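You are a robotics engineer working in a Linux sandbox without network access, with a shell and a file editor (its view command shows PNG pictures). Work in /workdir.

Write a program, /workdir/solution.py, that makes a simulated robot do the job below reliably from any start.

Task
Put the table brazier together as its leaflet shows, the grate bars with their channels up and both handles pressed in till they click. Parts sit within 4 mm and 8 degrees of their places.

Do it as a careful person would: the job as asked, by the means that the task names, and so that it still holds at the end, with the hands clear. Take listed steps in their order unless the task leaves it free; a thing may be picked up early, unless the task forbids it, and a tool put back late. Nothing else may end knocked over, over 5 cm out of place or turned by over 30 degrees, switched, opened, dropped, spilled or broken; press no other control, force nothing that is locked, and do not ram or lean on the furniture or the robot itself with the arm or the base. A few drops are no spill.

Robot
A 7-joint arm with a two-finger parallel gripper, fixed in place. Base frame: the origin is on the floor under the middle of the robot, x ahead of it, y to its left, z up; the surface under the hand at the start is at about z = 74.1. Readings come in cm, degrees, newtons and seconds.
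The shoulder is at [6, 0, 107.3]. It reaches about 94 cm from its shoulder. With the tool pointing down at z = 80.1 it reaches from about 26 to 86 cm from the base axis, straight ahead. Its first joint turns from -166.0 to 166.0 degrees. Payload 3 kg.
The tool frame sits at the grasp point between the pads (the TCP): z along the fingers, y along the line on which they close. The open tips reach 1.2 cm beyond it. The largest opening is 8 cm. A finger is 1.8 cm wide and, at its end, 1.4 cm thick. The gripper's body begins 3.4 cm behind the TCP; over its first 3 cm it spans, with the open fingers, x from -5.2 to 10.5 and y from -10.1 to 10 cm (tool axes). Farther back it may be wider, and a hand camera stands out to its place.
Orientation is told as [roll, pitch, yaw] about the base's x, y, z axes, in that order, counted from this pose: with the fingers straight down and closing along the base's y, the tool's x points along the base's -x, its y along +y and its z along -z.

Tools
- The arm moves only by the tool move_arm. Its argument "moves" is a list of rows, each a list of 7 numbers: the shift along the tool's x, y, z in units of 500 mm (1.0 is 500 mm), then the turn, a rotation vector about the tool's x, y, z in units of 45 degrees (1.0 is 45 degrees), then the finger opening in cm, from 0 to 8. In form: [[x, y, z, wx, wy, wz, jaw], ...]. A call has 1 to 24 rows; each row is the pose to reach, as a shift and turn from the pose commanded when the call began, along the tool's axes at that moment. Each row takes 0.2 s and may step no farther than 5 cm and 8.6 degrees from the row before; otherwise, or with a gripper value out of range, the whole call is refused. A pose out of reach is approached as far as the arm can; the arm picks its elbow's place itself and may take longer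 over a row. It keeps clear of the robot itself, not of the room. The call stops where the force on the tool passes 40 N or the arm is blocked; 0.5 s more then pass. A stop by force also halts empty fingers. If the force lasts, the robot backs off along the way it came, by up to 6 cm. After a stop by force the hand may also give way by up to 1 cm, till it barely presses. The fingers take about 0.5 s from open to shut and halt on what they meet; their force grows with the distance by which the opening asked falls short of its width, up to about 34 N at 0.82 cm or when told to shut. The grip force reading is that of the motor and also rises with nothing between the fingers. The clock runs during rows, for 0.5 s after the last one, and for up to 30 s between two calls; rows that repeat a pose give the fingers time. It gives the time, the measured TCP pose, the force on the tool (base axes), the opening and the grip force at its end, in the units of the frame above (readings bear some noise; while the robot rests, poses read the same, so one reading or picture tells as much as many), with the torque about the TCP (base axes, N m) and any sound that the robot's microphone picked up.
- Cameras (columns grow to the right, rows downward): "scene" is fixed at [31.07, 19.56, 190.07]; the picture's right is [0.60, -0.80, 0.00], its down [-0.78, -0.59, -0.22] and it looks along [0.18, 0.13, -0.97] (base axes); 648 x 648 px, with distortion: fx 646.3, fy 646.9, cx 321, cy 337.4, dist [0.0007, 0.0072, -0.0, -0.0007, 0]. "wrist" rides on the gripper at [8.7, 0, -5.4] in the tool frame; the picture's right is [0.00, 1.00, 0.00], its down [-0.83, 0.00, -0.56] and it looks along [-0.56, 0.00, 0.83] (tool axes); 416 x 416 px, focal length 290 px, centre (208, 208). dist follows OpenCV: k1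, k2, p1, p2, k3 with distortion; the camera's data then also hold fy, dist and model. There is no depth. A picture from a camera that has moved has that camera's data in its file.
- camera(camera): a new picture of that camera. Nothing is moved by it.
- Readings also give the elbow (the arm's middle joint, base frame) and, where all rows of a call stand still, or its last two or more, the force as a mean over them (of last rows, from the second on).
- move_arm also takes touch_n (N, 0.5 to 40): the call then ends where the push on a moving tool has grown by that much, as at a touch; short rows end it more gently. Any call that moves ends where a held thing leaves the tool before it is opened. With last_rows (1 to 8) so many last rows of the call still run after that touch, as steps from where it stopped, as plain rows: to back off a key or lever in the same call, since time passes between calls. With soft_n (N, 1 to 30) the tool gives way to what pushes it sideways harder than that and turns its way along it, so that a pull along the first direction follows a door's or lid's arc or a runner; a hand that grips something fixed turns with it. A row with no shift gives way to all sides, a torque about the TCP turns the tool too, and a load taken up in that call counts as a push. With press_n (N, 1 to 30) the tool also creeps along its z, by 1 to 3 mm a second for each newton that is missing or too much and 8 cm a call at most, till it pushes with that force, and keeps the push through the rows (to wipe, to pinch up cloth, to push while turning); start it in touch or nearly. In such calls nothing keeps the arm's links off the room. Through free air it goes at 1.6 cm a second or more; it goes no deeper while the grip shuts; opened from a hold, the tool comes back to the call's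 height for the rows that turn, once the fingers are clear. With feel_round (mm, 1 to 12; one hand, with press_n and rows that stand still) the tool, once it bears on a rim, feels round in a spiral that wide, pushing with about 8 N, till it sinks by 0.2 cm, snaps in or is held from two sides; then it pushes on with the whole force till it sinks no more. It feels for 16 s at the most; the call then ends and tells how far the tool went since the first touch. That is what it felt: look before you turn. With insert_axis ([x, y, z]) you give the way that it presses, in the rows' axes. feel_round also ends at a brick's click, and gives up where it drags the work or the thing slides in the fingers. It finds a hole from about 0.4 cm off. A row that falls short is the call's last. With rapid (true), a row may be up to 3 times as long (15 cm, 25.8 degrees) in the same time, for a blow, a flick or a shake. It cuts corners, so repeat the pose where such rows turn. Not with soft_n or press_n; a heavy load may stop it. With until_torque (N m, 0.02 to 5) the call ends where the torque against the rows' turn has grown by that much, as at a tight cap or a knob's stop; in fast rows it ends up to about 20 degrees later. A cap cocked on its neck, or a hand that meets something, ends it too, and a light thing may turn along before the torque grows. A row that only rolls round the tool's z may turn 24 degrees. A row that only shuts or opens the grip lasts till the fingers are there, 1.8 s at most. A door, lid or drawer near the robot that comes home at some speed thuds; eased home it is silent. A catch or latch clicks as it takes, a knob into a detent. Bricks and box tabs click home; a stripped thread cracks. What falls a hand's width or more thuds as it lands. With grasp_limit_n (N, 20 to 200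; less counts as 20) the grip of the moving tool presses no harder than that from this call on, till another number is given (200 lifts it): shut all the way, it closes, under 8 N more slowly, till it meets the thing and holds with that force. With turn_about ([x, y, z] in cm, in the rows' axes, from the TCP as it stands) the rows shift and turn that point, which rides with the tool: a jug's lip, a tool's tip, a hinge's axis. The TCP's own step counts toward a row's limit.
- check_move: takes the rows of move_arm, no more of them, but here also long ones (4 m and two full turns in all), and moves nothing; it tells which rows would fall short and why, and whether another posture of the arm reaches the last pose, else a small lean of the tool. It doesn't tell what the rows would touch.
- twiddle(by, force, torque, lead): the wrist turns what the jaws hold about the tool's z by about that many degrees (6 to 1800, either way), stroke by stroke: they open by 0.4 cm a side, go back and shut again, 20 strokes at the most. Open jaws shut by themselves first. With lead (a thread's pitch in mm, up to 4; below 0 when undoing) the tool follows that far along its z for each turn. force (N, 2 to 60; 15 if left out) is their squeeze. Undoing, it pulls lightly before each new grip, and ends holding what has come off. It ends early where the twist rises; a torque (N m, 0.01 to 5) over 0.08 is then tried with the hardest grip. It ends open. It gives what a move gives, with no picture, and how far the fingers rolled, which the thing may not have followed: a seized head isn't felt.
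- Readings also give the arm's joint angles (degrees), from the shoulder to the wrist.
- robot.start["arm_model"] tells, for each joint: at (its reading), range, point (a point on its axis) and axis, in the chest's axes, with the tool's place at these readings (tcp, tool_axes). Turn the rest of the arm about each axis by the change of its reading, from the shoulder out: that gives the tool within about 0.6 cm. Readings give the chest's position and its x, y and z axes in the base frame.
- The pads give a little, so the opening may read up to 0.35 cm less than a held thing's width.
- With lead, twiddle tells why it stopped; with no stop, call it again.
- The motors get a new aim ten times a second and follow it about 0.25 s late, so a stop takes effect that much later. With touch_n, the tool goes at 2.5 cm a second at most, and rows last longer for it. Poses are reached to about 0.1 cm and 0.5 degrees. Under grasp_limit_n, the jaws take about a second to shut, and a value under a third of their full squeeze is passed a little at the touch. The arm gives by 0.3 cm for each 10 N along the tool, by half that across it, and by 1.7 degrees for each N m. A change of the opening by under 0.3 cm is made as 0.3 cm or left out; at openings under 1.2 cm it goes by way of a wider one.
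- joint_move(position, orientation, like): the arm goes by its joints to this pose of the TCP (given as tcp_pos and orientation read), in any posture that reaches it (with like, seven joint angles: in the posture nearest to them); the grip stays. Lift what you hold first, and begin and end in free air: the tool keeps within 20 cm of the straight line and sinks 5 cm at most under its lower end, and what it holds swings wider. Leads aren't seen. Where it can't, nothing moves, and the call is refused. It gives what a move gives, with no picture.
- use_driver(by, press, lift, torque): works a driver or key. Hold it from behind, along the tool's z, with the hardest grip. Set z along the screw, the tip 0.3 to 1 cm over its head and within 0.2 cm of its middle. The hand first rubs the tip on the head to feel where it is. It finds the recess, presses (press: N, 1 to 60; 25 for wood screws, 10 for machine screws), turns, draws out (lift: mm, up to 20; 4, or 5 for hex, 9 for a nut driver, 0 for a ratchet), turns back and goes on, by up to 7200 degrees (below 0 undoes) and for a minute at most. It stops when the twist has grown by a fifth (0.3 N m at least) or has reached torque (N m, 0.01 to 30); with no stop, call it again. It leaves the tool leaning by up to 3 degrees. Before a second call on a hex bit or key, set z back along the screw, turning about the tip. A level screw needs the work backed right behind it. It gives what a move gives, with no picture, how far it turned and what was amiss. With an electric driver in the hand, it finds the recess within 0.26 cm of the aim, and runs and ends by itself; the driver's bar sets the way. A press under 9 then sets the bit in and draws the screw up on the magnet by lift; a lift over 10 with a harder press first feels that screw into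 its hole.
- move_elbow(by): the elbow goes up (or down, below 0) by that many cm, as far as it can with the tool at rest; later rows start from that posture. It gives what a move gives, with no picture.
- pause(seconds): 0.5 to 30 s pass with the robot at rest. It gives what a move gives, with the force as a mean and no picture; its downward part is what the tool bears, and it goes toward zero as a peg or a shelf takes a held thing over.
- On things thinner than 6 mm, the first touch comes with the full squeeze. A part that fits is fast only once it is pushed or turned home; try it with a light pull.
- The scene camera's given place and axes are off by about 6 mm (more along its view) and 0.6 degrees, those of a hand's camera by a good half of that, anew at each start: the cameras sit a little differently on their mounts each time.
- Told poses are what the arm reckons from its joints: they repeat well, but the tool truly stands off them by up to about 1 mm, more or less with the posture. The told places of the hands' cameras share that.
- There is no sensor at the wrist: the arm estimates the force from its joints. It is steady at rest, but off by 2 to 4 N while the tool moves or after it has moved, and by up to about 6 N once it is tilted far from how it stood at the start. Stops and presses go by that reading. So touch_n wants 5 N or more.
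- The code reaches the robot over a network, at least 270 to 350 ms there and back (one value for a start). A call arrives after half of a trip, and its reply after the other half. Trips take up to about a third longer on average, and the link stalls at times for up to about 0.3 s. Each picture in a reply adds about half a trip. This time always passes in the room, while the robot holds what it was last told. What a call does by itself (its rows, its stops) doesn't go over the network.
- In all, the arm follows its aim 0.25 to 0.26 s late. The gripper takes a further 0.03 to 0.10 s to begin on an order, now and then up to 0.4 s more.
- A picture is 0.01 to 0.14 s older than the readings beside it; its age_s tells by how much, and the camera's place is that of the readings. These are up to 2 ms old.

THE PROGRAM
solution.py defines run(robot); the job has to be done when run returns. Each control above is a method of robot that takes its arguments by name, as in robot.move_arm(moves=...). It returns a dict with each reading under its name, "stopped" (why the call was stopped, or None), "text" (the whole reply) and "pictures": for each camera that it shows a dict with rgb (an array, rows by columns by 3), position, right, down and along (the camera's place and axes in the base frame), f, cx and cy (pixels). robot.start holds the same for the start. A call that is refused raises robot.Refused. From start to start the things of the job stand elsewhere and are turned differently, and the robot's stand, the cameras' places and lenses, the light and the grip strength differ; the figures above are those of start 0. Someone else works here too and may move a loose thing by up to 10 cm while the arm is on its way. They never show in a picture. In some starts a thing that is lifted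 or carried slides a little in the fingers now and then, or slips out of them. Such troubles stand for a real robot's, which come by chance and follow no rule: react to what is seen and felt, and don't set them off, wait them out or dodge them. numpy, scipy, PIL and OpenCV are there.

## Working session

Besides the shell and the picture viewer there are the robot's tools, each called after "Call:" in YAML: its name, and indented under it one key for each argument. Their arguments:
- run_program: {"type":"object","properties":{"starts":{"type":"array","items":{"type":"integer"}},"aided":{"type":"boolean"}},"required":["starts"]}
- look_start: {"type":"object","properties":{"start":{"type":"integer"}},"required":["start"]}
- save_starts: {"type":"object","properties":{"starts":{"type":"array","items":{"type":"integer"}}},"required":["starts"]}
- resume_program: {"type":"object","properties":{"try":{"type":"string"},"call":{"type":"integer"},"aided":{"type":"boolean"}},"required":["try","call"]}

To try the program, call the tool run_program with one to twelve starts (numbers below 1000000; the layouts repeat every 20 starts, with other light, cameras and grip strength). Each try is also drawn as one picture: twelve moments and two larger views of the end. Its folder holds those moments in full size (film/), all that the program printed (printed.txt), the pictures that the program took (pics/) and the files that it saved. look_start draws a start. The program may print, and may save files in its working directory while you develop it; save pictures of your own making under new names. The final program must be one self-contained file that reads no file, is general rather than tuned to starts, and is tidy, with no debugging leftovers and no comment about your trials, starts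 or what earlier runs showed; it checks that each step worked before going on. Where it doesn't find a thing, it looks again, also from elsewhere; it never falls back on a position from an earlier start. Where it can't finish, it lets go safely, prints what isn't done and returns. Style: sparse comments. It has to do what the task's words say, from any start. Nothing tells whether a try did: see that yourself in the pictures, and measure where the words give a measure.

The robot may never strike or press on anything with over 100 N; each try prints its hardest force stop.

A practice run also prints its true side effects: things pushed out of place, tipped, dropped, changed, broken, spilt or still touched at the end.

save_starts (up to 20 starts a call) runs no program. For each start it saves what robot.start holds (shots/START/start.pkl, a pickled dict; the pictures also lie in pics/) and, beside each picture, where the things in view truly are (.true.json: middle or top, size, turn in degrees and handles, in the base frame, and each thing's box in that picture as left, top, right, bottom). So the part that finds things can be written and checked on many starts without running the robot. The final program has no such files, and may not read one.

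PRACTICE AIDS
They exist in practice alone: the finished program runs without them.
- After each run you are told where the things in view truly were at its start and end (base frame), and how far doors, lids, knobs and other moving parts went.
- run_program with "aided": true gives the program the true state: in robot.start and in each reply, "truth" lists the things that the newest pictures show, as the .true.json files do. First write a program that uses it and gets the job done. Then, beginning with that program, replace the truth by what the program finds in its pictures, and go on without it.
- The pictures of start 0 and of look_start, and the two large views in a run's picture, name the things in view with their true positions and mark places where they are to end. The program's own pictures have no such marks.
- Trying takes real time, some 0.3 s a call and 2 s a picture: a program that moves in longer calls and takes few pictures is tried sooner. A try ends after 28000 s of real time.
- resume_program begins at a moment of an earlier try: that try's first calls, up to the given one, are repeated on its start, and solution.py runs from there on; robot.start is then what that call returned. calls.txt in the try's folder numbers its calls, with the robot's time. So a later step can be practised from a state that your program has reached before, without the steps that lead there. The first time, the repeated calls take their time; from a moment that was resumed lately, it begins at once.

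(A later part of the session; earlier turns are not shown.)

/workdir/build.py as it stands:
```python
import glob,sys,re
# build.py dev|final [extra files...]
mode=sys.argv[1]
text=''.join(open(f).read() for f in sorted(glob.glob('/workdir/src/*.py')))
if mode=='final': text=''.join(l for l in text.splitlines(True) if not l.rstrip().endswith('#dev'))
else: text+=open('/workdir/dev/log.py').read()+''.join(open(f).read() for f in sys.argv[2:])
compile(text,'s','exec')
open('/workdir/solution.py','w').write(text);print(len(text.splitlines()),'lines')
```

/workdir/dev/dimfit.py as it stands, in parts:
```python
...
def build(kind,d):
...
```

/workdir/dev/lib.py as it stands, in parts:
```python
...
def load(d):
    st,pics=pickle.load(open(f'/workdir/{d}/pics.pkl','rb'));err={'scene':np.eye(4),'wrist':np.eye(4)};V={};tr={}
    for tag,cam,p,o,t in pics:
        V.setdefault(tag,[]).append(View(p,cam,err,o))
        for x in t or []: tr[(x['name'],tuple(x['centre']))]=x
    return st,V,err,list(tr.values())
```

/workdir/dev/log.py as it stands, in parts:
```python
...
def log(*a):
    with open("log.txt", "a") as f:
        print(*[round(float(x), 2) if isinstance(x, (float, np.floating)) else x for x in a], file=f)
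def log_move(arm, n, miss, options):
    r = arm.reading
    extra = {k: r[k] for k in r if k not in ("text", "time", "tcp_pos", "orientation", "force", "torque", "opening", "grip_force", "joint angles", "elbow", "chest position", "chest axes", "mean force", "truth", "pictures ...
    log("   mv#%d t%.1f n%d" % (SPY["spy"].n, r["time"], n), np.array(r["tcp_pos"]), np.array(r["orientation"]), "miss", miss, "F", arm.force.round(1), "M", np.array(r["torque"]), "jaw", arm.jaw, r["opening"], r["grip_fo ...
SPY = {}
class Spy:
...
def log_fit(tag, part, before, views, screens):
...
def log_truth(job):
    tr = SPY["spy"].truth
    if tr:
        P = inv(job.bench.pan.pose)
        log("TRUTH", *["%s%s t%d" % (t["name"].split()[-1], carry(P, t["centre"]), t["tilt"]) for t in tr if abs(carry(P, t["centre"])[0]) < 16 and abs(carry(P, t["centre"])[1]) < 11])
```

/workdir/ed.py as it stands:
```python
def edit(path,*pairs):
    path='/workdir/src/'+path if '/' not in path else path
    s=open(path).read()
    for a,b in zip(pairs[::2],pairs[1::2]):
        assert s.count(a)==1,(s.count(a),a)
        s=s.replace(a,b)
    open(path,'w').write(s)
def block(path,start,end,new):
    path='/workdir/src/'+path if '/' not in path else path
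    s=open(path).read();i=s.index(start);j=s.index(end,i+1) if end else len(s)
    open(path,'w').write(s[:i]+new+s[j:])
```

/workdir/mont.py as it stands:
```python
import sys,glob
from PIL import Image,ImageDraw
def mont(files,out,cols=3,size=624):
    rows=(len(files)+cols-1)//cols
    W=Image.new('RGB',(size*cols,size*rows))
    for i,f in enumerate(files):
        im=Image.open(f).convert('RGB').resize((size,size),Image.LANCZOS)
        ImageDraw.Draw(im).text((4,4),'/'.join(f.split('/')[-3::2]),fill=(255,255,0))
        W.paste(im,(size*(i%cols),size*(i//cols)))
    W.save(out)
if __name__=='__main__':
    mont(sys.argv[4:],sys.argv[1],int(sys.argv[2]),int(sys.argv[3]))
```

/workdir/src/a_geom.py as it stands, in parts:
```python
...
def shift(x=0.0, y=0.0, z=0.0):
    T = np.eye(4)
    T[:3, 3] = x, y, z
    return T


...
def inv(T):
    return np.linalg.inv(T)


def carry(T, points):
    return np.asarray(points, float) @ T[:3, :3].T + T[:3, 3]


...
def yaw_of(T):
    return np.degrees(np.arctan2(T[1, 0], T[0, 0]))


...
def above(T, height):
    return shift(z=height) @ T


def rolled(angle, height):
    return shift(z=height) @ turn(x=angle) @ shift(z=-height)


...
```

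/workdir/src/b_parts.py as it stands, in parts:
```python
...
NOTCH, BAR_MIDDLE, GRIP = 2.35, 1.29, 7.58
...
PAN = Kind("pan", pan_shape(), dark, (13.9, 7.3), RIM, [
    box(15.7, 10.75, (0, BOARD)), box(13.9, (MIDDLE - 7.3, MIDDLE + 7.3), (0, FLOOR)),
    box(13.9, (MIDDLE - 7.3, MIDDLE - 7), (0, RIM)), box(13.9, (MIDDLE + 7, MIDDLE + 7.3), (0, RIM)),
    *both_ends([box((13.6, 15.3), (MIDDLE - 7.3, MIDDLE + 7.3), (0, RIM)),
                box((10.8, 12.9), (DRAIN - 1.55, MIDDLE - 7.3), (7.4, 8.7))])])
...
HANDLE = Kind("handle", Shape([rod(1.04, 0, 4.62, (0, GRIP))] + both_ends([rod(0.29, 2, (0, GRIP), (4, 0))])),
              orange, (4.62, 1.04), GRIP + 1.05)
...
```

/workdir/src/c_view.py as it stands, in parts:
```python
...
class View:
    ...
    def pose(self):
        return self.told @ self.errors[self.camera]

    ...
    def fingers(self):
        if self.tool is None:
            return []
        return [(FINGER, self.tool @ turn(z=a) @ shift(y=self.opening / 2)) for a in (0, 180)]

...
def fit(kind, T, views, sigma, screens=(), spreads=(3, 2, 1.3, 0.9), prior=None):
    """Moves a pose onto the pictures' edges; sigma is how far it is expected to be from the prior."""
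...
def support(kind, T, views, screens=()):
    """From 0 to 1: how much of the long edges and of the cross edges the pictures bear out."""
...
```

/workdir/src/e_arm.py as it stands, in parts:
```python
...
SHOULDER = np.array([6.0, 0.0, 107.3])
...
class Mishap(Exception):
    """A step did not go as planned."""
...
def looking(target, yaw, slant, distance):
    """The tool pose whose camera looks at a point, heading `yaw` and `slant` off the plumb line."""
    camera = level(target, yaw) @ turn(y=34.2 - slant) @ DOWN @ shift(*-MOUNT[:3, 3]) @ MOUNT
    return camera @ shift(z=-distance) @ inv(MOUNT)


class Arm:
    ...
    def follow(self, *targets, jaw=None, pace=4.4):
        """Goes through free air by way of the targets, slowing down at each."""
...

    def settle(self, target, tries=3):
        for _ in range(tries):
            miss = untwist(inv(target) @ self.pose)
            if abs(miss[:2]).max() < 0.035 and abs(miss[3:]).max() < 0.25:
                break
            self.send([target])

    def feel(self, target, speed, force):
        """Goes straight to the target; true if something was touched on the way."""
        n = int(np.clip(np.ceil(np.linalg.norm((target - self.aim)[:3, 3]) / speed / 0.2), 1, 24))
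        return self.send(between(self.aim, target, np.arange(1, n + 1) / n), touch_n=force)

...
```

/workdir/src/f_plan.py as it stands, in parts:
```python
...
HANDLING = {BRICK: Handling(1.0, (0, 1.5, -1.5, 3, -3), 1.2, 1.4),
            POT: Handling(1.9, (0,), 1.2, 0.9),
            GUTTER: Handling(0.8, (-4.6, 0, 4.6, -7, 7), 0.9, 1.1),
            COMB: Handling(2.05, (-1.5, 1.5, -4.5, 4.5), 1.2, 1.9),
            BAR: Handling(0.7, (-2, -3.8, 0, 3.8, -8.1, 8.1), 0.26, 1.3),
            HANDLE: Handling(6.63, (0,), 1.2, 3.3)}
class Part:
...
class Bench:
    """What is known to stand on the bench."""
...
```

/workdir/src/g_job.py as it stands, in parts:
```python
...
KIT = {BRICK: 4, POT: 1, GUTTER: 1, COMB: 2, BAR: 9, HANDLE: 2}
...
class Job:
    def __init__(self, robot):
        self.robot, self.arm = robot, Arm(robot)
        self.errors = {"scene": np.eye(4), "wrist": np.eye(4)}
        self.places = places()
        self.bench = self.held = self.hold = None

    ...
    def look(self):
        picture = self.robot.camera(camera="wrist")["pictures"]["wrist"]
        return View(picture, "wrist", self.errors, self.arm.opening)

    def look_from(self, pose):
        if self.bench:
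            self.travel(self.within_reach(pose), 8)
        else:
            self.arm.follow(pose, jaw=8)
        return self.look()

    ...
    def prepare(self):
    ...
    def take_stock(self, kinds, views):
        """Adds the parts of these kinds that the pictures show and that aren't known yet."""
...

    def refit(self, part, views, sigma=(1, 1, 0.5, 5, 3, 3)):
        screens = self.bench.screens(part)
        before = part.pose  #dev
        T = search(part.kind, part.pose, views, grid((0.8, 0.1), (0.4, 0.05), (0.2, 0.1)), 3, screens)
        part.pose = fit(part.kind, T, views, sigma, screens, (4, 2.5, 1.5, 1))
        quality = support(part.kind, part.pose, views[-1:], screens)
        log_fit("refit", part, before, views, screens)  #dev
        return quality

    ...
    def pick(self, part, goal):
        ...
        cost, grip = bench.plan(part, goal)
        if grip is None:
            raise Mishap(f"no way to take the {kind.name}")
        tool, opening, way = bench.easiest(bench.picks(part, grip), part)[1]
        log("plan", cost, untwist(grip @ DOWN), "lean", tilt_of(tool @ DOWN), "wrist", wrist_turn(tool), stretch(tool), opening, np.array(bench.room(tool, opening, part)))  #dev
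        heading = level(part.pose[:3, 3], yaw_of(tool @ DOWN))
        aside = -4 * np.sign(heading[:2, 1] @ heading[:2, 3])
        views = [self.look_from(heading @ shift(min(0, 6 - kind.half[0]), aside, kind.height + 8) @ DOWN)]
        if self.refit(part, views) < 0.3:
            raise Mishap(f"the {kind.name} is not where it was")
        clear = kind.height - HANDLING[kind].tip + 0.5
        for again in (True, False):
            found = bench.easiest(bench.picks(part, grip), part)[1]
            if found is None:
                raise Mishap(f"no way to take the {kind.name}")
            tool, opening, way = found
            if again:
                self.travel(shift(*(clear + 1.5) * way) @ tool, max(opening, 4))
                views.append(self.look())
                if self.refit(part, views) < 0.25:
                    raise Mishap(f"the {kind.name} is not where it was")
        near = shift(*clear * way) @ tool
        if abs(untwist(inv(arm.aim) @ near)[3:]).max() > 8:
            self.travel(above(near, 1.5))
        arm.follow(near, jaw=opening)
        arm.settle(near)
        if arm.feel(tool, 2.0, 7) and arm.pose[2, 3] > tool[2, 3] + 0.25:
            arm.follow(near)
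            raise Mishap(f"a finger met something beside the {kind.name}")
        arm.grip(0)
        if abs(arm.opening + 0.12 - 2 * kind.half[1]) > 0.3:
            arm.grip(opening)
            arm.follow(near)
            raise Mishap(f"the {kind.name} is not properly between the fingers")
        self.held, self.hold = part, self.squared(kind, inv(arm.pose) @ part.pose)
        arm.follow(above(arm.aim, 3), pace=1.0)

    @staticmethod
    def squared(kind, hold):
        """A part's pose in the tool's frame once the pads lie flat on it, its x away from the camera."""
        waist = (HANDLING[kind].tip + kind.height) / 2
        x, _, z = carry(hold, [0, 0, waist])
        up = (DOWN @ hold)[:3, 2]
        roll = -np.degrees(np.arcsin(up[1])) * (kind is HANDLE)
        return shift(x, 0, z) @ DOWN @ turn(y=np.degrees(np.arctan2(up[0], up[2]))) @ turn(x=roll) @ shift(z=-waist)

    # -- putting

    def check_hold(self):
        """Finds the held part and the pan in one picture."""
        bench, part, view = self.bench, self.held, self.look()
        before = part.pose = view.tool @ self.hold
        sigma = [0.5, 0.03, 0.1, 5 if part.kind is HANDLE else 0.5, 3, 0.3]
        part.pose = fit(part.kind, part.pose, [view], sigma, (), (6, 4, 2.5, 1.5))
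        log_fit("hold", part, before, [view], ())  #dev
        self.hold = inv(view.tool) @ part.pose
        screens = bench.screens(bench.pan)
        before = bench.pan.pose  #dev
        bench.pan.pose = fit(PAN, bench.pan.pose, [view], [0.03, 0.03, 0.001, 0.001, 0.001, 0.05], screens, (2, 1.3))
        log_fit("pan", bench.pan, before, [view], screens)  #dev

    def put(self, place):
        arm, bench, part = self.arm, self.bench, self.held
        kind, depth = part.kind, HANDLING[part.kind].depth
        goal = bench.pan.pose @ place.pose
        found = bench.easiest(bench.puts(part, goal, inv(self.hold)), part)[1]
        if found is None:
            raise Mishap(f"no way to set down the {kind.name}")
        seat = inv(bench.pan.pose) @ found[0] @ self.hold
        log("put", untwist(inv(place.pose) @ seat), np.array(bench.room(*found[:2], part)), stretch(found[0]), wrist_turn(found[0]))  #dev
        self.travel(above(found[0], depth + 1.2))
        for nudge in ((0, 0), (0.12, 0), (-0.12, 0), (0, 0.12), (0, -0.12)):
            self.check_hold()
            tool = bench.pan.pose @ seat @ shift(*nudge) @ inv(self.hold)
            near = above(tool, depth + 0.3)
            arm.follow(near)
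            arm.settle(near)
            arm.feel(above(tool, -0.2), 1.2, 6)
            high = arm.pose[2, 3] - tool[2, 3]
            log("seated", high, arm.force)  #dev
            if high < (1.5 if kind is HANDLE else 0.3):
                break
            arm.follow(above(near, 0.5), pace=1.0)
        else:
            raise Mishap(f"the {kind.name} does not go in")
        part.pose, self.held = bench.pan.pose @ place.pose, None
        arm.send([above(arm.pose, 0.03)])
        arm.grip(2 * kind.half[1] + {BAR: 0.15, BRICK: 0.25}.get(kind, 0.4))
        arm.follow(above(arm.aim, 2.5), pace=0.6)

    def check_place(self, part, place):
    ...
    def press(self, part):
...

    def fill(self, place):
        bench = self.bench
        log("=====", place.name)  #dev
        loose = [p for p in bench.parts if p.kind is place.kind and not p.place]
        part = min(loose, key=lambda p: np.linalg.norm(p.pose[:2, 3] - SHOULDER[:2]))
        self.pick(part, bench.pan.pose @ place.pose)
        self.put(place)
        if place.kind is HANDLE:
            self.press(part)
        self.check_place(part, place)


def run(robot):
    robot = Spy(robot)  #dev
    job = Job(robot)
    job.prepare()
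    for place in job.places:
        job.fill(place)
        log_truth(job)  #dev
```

View /workdir/v/a.png

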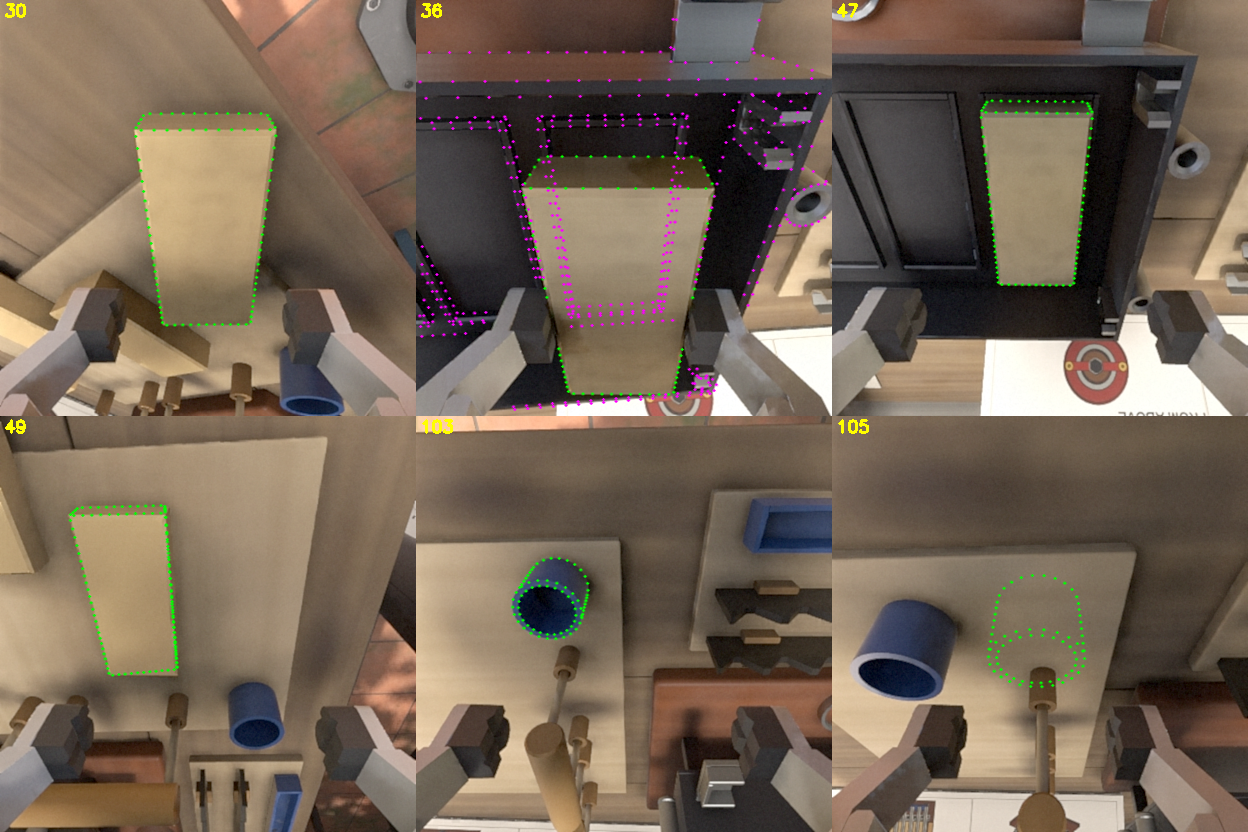

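```bash
cd /workdir && python3 - <<'E'
from ed import *
block('e_arm.py','    def settle(','    def feel(','')
edit('g_job.py','''        arm.follow(near, jaw=opening)
        arm.settle(near)
''','''        arm.follow(near, jaw=opening)
''','''            arm.follow(near)
            arm.settle(near)
''','''            arm.follow(above(near, 0.4))
            arm.follow(near)
''','''        if self.refit(part, views) < 0.3:
            raise Mishap(f"the {kind.name} is not where it was")''','''        if self.refit(part, views) < 0.3:
            self.lose(part)''','''                if self.refit(part, views) < 0.25:
                    raise Mishap(f"the {kind.name} is not where it was")''','''                if self.refit(part, views) < 0.3:
                    self.lose(part)''','''    def refit(self''','''    def lose(self, part):
        self.bench.parts.remove(part)
        self.last_seen = part.pose[:3, 3]
        raise Mishap(f"the {part.kind.name} is not where it was")

    def loose(self, kind):
        parts = [p for p in self.bench.parts if p.kind is kind and not p.place]
        return sorted(parts, key=lambda p: np.linalg.norm(p.pose[:2, 3] - SHOULDER[:2]))

    def seek(self, kind):
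        """Looks for a missing part, first round where it was last seen, then all over the bench."""
        frame = self.bench.frame
        spots = list(carry(frame, [[32, -8, 0], [0, -17, 0], [-32, -8, 0]]))
        if self.last_seen is not None:
            spots.sort(key=lambda s: np.linalg.norm(s - self.last_seen))
            spots.insert(0, np.r_[self.last_seen[:2], frame[2, 3]])
        views = []
        for spot in spots:
            views += [self.look_from(looking(spot, yaw_of(frame) + yaw, slant, 30))
                      for yaw, slant in ((90, 15), (180, 20))]
            self.take_stock([kind], views)
            if sum(p.kind is kind for p in self.bench.parts) == KIT[kind]:
                return

    def refit(self''','self.bench = self.held = self.hold = None','self.bench = self.held = self.hold = self.last_seen = None')
block('g_job.py','    def fill(self','def run(robot)','''    def fill(self, place):
        bench, kind = self.bench, place.kind
        log("=====", place.name)  #dev
        for _ in range(4):
            try:
                if sum(p.kind is kind for p in bench.parts) < KIT[kind]:
                    self.seek(kind)
                part = self.loose(kind)[0]
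                self.pick(part, bench.pan.pose @ place.pose)
            except Mishap as mishap:
                log("MISHAP", mishap)  #dev
                if self.held:
                    raise
                continue
            self.put(place)
            if kind is HANDLE:
                self.press(part)
            self.check_place(part, place)
            return
        raise Mishap("failed")


''')
edit('./dev/log.py','r["stopped"] or "", extra or "")','(r["stopped"] or "")[:70], str({k: v for k, v in extra.items() if not k.startswith("stopped in")} or ""))')
E
cat > lg.sh <<'E'
#!/bin/bash
# lg.sh run from to [m]
f=$(ls -d /workdir/runs/$1)/log.txt
if [ -z "$4" ]; then sed -n "/===== $2/,/===== $3/p" $f | grep -v "mv#\|cand\| pan pan\|TRUTH" | sed 's/  */ /g; s/\[ /[/g' | cut -c1-150
else sed -n "/===== $2/,/===== $3/p" $f | grep -v "cand\|TRUTH" | sed 's/ q \[.*el [0-9]*//; s/  */ /g; s/\[ /[/g; s/the force on the tool changed by as much as was ask.*/touch/' | cut -c1-220; fi
E
chmod +x lg.sh; python3 build.py dev
```

```text
1270 lines
```

Call:
run_program:
  starts: [7]
  aided: true

```text
start 7: the program crashed; ended at 147 s after 73 calls; force stops 0; side effects: none; picture: runs/010_start7/film.png
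truly, at the start (base frame, cm): brazier pan middle [58.5, 14.6, 79.9], turned -84.0 degrees; grate bar middle [39.9, 47.5, 77.8], turned 6.0 degrees; grate bar middle [43.3, 47.9, 77.8], turned 6.0 degrees; grate bar middle [46.6, 48.2, 77.8], turned 6.0 degrees; grate bar middle [50.0, 48.6, 77.8], turned 6.0 degrees; grate bar middle [53.4, 49.0, 77.8], turned 6.0 degrees; grate bar middle [56.8, 49.3, 77.8], turned 6.0 degrees; grate bar middle [60.2, 49.7, 77.8], turned 6.0 degrees; grate bar middle [63.5, 50.0, 77.8], turned 6.0 degrees; grate bar middle [66.9, 50.4, 77.8], turned 6.0 degrees; grate comb middle [40.6, 14.1, 77.6], turned -84.0 degrees; grate comb middle [44.4, 14.5, 77.6], turned -84.0 degrees; grease gutter middle [36.2, 13.7, 76.8], turned -84.0 degrees; small firebrick middle [41.1, -23.2, 76.8], turned 144.0 degrees; small firebrick middle [50.7, -18.0, 76.9], turned -176.0 degrees; small firebrick middle [58.2, -24.5, 76.9], turned 6.0 degrees
truly, at the end (base frame, cm): brazier pan middle [58.5, 14.6, 79.9], turned -84.0 degrees; grate bar middle [39.9, 47.5, 77.8], turned 6.0 degrees; grate bar middle [43.3, 47.9, 77.8], turned 6.0 degrees; grate bar middle [46.6, 48.2, 77.8], turned 6.0 degrees; grate bar middle [50.0, 48.6, 77.8], turned 6.0 degrees; grate bar middle [53.4, 49.0, 77.8], turned 6.0 degrees; grate bar middle [56.8, 49.3, 77.8], turned 6.0 degrees; grate bar middle [60.2, 49.7, 77.8], turned 6.0 degrees; grate bar middle [63.5, 50.0, 77.8], turned 6.0 degrees; grate bar middle [66.9, 50.4, 77.8], turned 6.0 degrees; grate comb middle [40.6, 14.1, 77.6], turned -84.0 degrees; grate comb middle [44.4, 14.5, 77.6], turned -84.0 degrees; grease gutter middle [36.2, 13.7, 76.8], turned -84.0 degrees; small firebrick middle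 [59.7, 24.0, 81.9], turned 96.0 degrees; small firebrick middle [61.8, 5.7, 81.9], turned 96.0 degrees; small firebrick middle [59.1, -13.1, 77.9], turned -5.0 degrees
Traceback (most recent call last):
  File "solution.py", line 1231, in run
    job.fill(place)
    ~~~~~~~~^^^^^^^
  File "solution.py", line 1218, in fill
    self.put(place)
    ~~~~~~~~^^^^^^^
  File "solution.py", line 1162, in put
    self.travel(above(found[0], depth + 1.2))
    ~~~~~~~~~~~^^^^^^^^^^^^^^^^^^^^^^^^^^^^^^
  File "solution.py", line 1087, in travel
    arm.follow(*way, target, jaw=jaw)
    ~~~~~~~~~~^^^^^^^^^^^^^^^^^^^^^^^
  File "solution.py", line 750, in follow
    raise Mishap(f"a move was stopped: {self.reading['stopped']}")
<run_path>.Mishap: a move was stopped: stopped in row 12: the held thing left the tool; the commanded pose is now the measured one
```

```bash
cd /workdir && ./lg.sh 010_start7 "firebrick 3" x m; ./lg.sh 010_start7 "firebrick 1" x | grep hold; ls runs/010_start7/film; python3 mont.py v/a.png 2 600 $(ls runs/010_start7/film/* | tail -2)
```

```text
===== firebrick 3
plan 1.82 [0. 0. 2.2 0. -0. 0. ] lean 0.03 wrist 76.2 49.59 5.6 [1.23 5.83]
 mv#65 t133.8 n14 [54.16 -24.86 85.73] [0. -0.3 96. ] miss [-0.04 0.06 0. 0. -0.3 0.07] F [1.1 -0.2 -1.4] M [-0.06 0.06 -0.04] jaw 8.0 7.98 0.1 
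 #66 refit firebrick moved [-0.05 -0.02 0.11 -0.62 0.24 -0.38] support [0.71] err [-0.07 -0.02 -0.06] tilt 0.35 0
 mv#67 t136.2 n4 [58.16 -24.44 81.02] [0.1 -0.2 95.8] miss [0.01 0.01 0.02 -0.1 0.02 -0.11] F [0. -1.5 0.1] M [0.11 -0.03 -0.01] jaw 5.6 5.56 0.1 
 #68 refit firebrick moved [0.01 -0.03 0.04 -0.05 -0.04 -0.02] support [0.7 0.72] err [-0.06 -0.05 -0.02] tilt 0.28 0
 mv#69 t138.4 n4 [58.05 -24.46 79.54] [0. -0.2 95.8] miss [0. 0.09 0.04 -0. -0.02 -0.13] F [0.8 -2. 0.8] M [0.22 0.03 0.03] jaw 5.6 5.56 0.0 
 mv#70 t140.0 n4 [58.17 -24.43 78.1 ] [0.1 -0.2 95.3] miss [-0.01 -0.03 -0.02 -0.1 -0.02 0.37] F [0.5 -1.2 1.3] M [0.01 0.03 0.04] jaw 5.6 5.56 0.0 {'touch_n': 7} 
 mv#71 t141.4 n2 [58.16 -24.45 78.1 ] [0.1 -0.2 95.3] miss [0.01 -0. -0.01 -0.05 -0.01 0.19] F [0.6 -1.2 1.4] M [0.02 -0.01 0.04] jaw 0.0 4.38 28.8 
 mv#72 t143.3 n5 [58.15 -24.46 81.05] [0.1 -0.2 95.3] miss [0.02 0.01 0.05 -0.02 -0.01 0.09] F [1.9 -1. -3.4] M [0.06 0.33 0. ] jaw 0.0 4.38 28.9 
put [0. -0. 0. -0. -0. 0.] [0.14 1.64] 48.53 -56.88
 mv#73 t146.5 n22 [59.27 -2.03 88.51] [-0.1 0.2 48.1] miss [3.27 -19.75 -2.89 0.16 0.17 -41.68] F [1.1 -3. -1.1] M [0.3 0.02 0. ] jaw 0.0 0.0 22.7 stopped in row 12: the held thing left the tool; the commanded pose is 
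 #36 hold firebrick moved [-0. -0. 0.03 -0.13 -0.28 0.26] support [0.87] err [-0.08 0.02 0.05] tilt 4.9 5
 #55 hold firebrick moved [-0.03 0.01 0.03 0.15 -0.05 -0.15] support [0.89] err [-0.08 0.08 0.01] tilt 4.57 5
00_0s.png
01_16s.png
02_22s.png
03_35s.png
04_67s.png
05_82s.png
06_87s.png
07_101s.png
08_115s.png
09_129s.png
10_136s.png
11_147s.png
```

View /workdir/v/a.png

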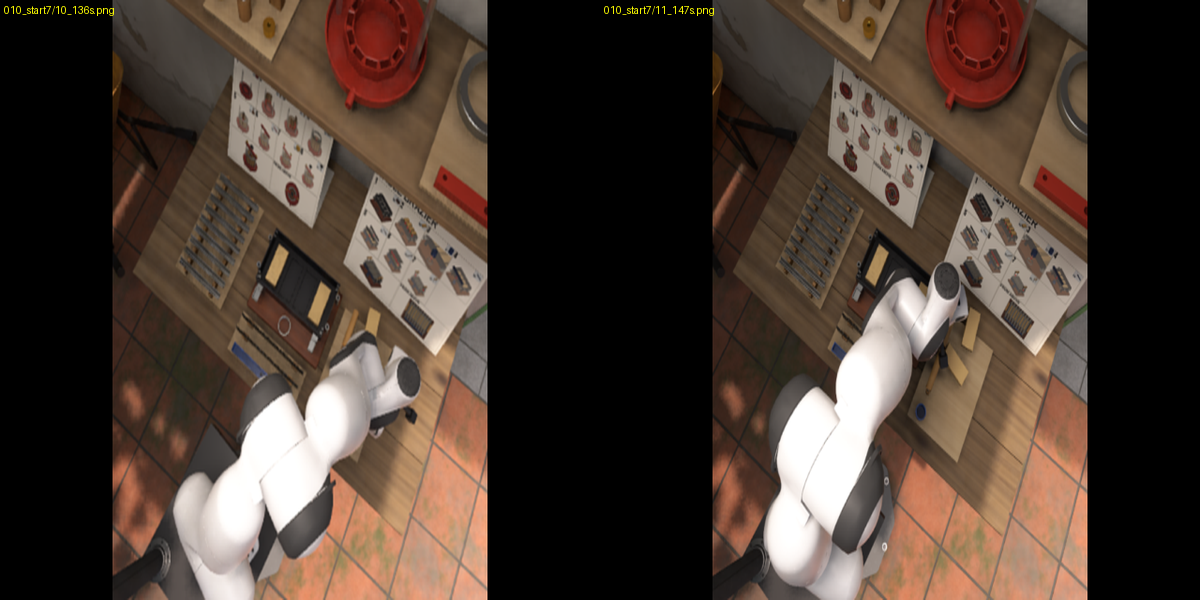

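```bash
cd /workdir && python3 - <<'E'
from ed import *
block('g_job.py','def run(robot)',None,'''def run(robot):
    robot = Spy(robot)  #dev
    job = Job(robot)
    if not restore(job):  #dev
        job.prepare()
    for place in job.places:
        if not any(p.place is place for p in job.bench.parts):
            save_state(job)  #dev
            job.fill(place)
            log_truth(job)  #dev
''')
edit('g_job.py','''        self.held, self.hold = part, self.squared(kind, inv(arm.pose) @ part.pose)
        arm.follow(above(arm.aim, 3), pace=1.0)
''','''        self.held, self.hold = part, self.squared(kind, inv(arm.pose) @ part.pose)
        arm.follow(above(arm.aim, 3), pace=1.0)
        if abs(self.hold[1, 2]) > 0.06:
            self.check_hold()
''',"if abs(arm.opening + 0.12 - 2 * kind.half[1]) > 0.3:","if abs(arm.opening - 0.1 - 2 * kind.half[1]) > 0.35:",
" * (kind is HANDLE)\n        return shift(x","\n        return shift(x",
'''        waist = (HANDLING[kind].tip + kind.height) / 2
        x, _, z''','''        waist = GRIP if kind is HANDLE else (inv(hold)[2, 3] - 1.2 + kind.height) / 2
        x, _, z''',
'''            self.check_hold()
            tool =''','''            self.check_pan(self.check_hold())
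            tool =''')
block('g_job.py','    def check_hold(self)','    def put(self','''    def check_hold(self):
        """Finds how the part sits in the fingers."""
        part, kind, view = self.held, self.held.kind, self.look()
        before = view.tool @ self.hold
        waist = GRIP if kind is HANDLE else (inv(self.hold)[2, 3] - 1.2 + kind.height) / 2
        askew = np.degrees(np.arcsin(self.hold[1, 2]))
        sigma = [0.5, 0.05, 0.1, 3, 3, 0.3]
        fits = [fit(kind, before @ rolled(roll, waist), [view], sigma, (), (6, 4, 2.5, 1.5))
                for roll in np.linspace(0, askew, int(abs(askew) / 4) + 1)]
        part.pose = max(fits, key=lambda T: support(kind, T, [view]))
        log_fit("hold", part, before, [view], ())  #dev
        self.hold = inv(view.tool) @ part.pose
        return view

    def check_pan(self, view):
        pan = self.bench.pan
        screens = self.bench.screens(pan)
        before = pan.pose  #dev
        pan.pose = fit(PAN, pan.pose, [view], [0.03, 0.03, 0.001, 0.001, 0.001, 0.05], screens, (2, 1.3))
        log_fit("pan", pan, before, [view], screens)  #dev

''')
edit('./build.py',"else: text+=open('/workdir/dev/log.py').read()+''.join(open(f).read() for f in sys.argv[2:])","""else:
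    text+=open('/workdir/dev/log.py').read()
    for f in sys.argv[2:]:
        if ':' in f:
            import pickle,base64
            d,n=f.split(':');fh=open(glob.glob('/workdir/runs/'+d)[0]+'/states.pkl','rb');S=[]
            while True:
                try: S.append(pickle.load(fh))
                except EOFError: break
            st=[s for s in S if s['n']<=int(n)][-1];print('resume at call',st['n'],'placed',sum(p[2] is not None for p in st['parts']))
            text+='RESUME=%r\\n'%base64.b64encode(pickle.dumps(st))
        else: text+=open(f).read()""")
E
cat >> dev/log.py <<'E'
RESUME = None
def save_state(job):
    b = job.bench
    with open("states.pkl", "ab") as f:
        pickle.dump(dict(n=SPY["spy"].n, errors=job.errors, frame=b.frame, pan=b.pan.pose, leaflets=b.leaflets, rails=[(p.kind.name, p.pose) for p in b.rails], jaw=job.arm.jaw, last_seen=job.last_seen,
                         parts=[(p.kind.name, p.pose, p.place and p.place.name) for p in b.parts]), f)
def restore(job):
    if not RESUME: return False
    import base64
    st = pickle.loads(base64.b64decode(RESUME)); K = {k.name: k for k in globals().values() if isinstance(k, Kind)}
    SPY["spy"].n = st["n"]; job.errors.update(st["errors"]); b = job.bench = Bench(st["frame"], st["leaflets"]); b.pan.pose = st["pan"]
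    b.rails = [Part(K[n], T) for n, T in st["rails"]]; job.arm.jaw = st["jaw"]; job.last_seen = st["last_seen"]
    for n, T, place in st["parts"]:
        b.parts.append(Part(K[n], T)); b.parts[-1].place = next((p for p in job.places if p.name == place), None)
    return True
E
python3 build.py dev
```

```text
1298 lines
```

Call:
run_program:
  starts: [2,25]
  aided: true

```text
start 2: the program crashed; ended at 337 s after 184 calls; force stops 0; side effects: bz comb is still touched; picture: runs/011_start2/film.png
truly, at the start (base frame, cm): brazier pan middle [66.3, 18.7, 79.0], turned -83.0 degrees; grate bar middle [40.8, 49.0, 76.9], turned 1.0 degrees; grate bar middle [44.2, 49.1, 76.9], turned 1.0 degrees; grate bar middle [47.6, 49.1, 76.9], turned 1.0 degrees; grate bar middle [51.0, 49.2, 76.9], turned 1.0 degrees; grate bar middle [54.4, 49.3, 76.9], turned 1.0 degrees; grate bar middle [57.8, 49.4, 76.9], turned 1.0 degrees; grate bar middle [61.2, 49.4, 76.9], turned 1.0 degrees; grate bar middle [64.6, 49.5, 76.9], turned 1.0 degrees; grate bar middle [68.0, 49.6, 76.9], turned 1.0 degrees; grate comb middle [46.9, 15.9, 76.6], turned -86.0 degrees; grate comb middle [50.6, 16.2, 76.6], turned -86.0 degrees; grease gutter middle [42.5, 15.6, 75.8], turned -86.0 degrees; small firebrick middle [51.0, -15.3, 75.9], turned 6.0 degrees; small firebrick middle [58.5, -14.6, 75.9], turned 6.0 degrees; small firebrick middle [66.1, -13.8, 75.9], turned 6.0 degrees
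truly, at the end (base frame, cm): brazier pan middle [66.4, 18.7, 79.0], turned -83.0 degrees; grate bar middle [40.8, 49.0, 76.9], turned 1.0 degrees; grate bar middle [44.2, 49.1, 76.9], turned 1.0 degrees; grate bar middle [47.6, 49.1, 76.9], turned 1.0 degrees; grate bar middle [51.0, 49.2, 76.9], turned 1.0 degrees; grate bar middle [54.4, 49.3, 76.9], turned 1.0 degrees; grate bar middle [57.8, 49.4, 76.9], turned 1.0 degrees; grate bar middle [61.2, 49.4, 76.9], turned 1.0 degrees; grate bar middle [64.6, 49.5, 76.9], turned 1.0 degrees; grate bar middle [68.0, 49.6, 76.9], turned 1.0 degrees; grate comb middle [74.8, 19.7, 86.9], turned -83.0 degrees; grate comb middle [50.7, 16.2, 76.6], turned -86.0 degrees; grease gutter middle [58.5, 17.7, 82.7], turned -83.0 degrees; small firebrick middle [67.4, 28.3, 80.9], turned -83.0 degrees; small firebrick middle [69.7, 9.8, 80.9], turned -83.0 degrees; small firebrick middle [68.2, 22.1, 80.9], turned -83.0 degrees
Traceback (most recent call last):
  File "solution.py", line 1244, in run
    job.fill(place)
    ~~~~~~~~^^^^^^^
  File "solution.py", line 1228, in fill
    self.put(place)
    ~~~~~~~~^^^^^^^
  File "solution.py", line 1186, in put
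    raise Mishap(f"the {kind.name} does not go in")
<run_path>.Mishap: the comb does not go in

start 25: the program crashed; ended at 175 s after 90 calls; force stops 0; side effects: none; picture: runs/011_start25/film.png
truly, at the start (base frame, cm): brazier pan middle [66.2, 4.1, 78.7], turned -90.0 degrees; grate bar middle [50.8, 34.6, 76.6], turned 12.0 degrees; grate bar middle [54.1, 35.3, 76.6], turned 12.0 degrees; grate bar middle [57.5, 36.0, 76.6], turned 12.0 degrees; grate bar middle [60.8, 36.7, 76.6], turned 12.0 degrees; grate bar middle [64.1, 37.4, 76.6], turned 12.0 degrees; grate bar middle [67.5, 38.2, 76.6], turned 12.0 degrees; grate bar middle [70.8, 38.9, 76.6], turned 12.0 degrees; grate bar middle [74.1, 39.6, 76.6], turned 12.0 degrees; grate bar middle [77.4, 40.3, 76.6], turned 12.0 degrees; grate comb middle [47.0, 4.3, 76.3], turned -88.0 degrees; grate comb middle [50.8, 4.4, 76.3], turned -88.0 degrees; grease gutter middle [42.6, 4.1, 75.5], turned -88.0 degrees; small firebrick middle [48.7, -30.3, 75.6], turned 2.0 degrees; small firebrick middle [56.3, -30.0, 75.6], turned 2.0 degrees; small firebrick middle [63.9, -29.7, 75.6], turned 2.0 degrees
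truly, at the end (base frame, cm): brazier pan middle [66.2, 4.1, 78.7], turned -90.0 degrees; grate bar middle [50.8, 34.6, 76.6], turned 12.0 degrees; grate bar middle [54.1, 35.3, 76.6], turned 12.0 degrees; grate bar middle [57.5, 36.0, 76.6], turned 12.0 degrees; grate bar middle [60.8, 36.7, 76.6], turned 12.0 degrees; grate bar middle [64.1, 37.4, 76.6], turned 12.0 degrees; grate bar middle [67.5, 38.2, 76.6], turned 12.0 degrees; grate bar middle [70.8, 38.9, 76.6], turned 12.0 degrees; grate bar middle [74.1, 39.6, 76.6], turned 12.0 degrees; grate bar middle [77.4, 40.3, 76.6], turned 12.0 degrees; grate comb middle [47.0, 4.3, 76.3], turned -88.0 degrees; grate comb middle [50.8, 4.4, 76.3], turned -88.0 degrees; grease gutter middle [42.6, 4.1, 75.5], turned -88.0 degrees; small firebrick middle [68.5, 13.5, 80.6], turned -90.0 degrees; small firebrick middle [68.5, -5.2, 80.6], turned -90.0 degrees; small firebrick middle [68.5, 7.2, 80.6], turned -90.0 degrees
Traceback (most recent call last):
  File "solution.py", line 1244, in run
    job.fill(place)
    ~~~~~~~~^^^^^^^
  File "solution.py", line 1222, in fill
    self.pick(part, bench.pan.pose @ place.pose)
    ~~~~~~~~~^^^^^^^^^^^^^^^^^^^^^^^^^^^^^^^^^^^
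  File "solution.py", line 1127, in pick
    arm.follow(above(arm.aim, 3), pace=1.0)
    ~~~~~~~~~~^^^^^^^^^^^^^^^^^^^^^^^^^^^^^
  File "solution.py", line 750, in follow
    raise Mishap(f"a move was stopped: {self.reading['stopped']}")
<run_path>.Mishap: a move was stopped: stopped in row 6: the held thing left the tool; the commanded pose is now the measured one
```

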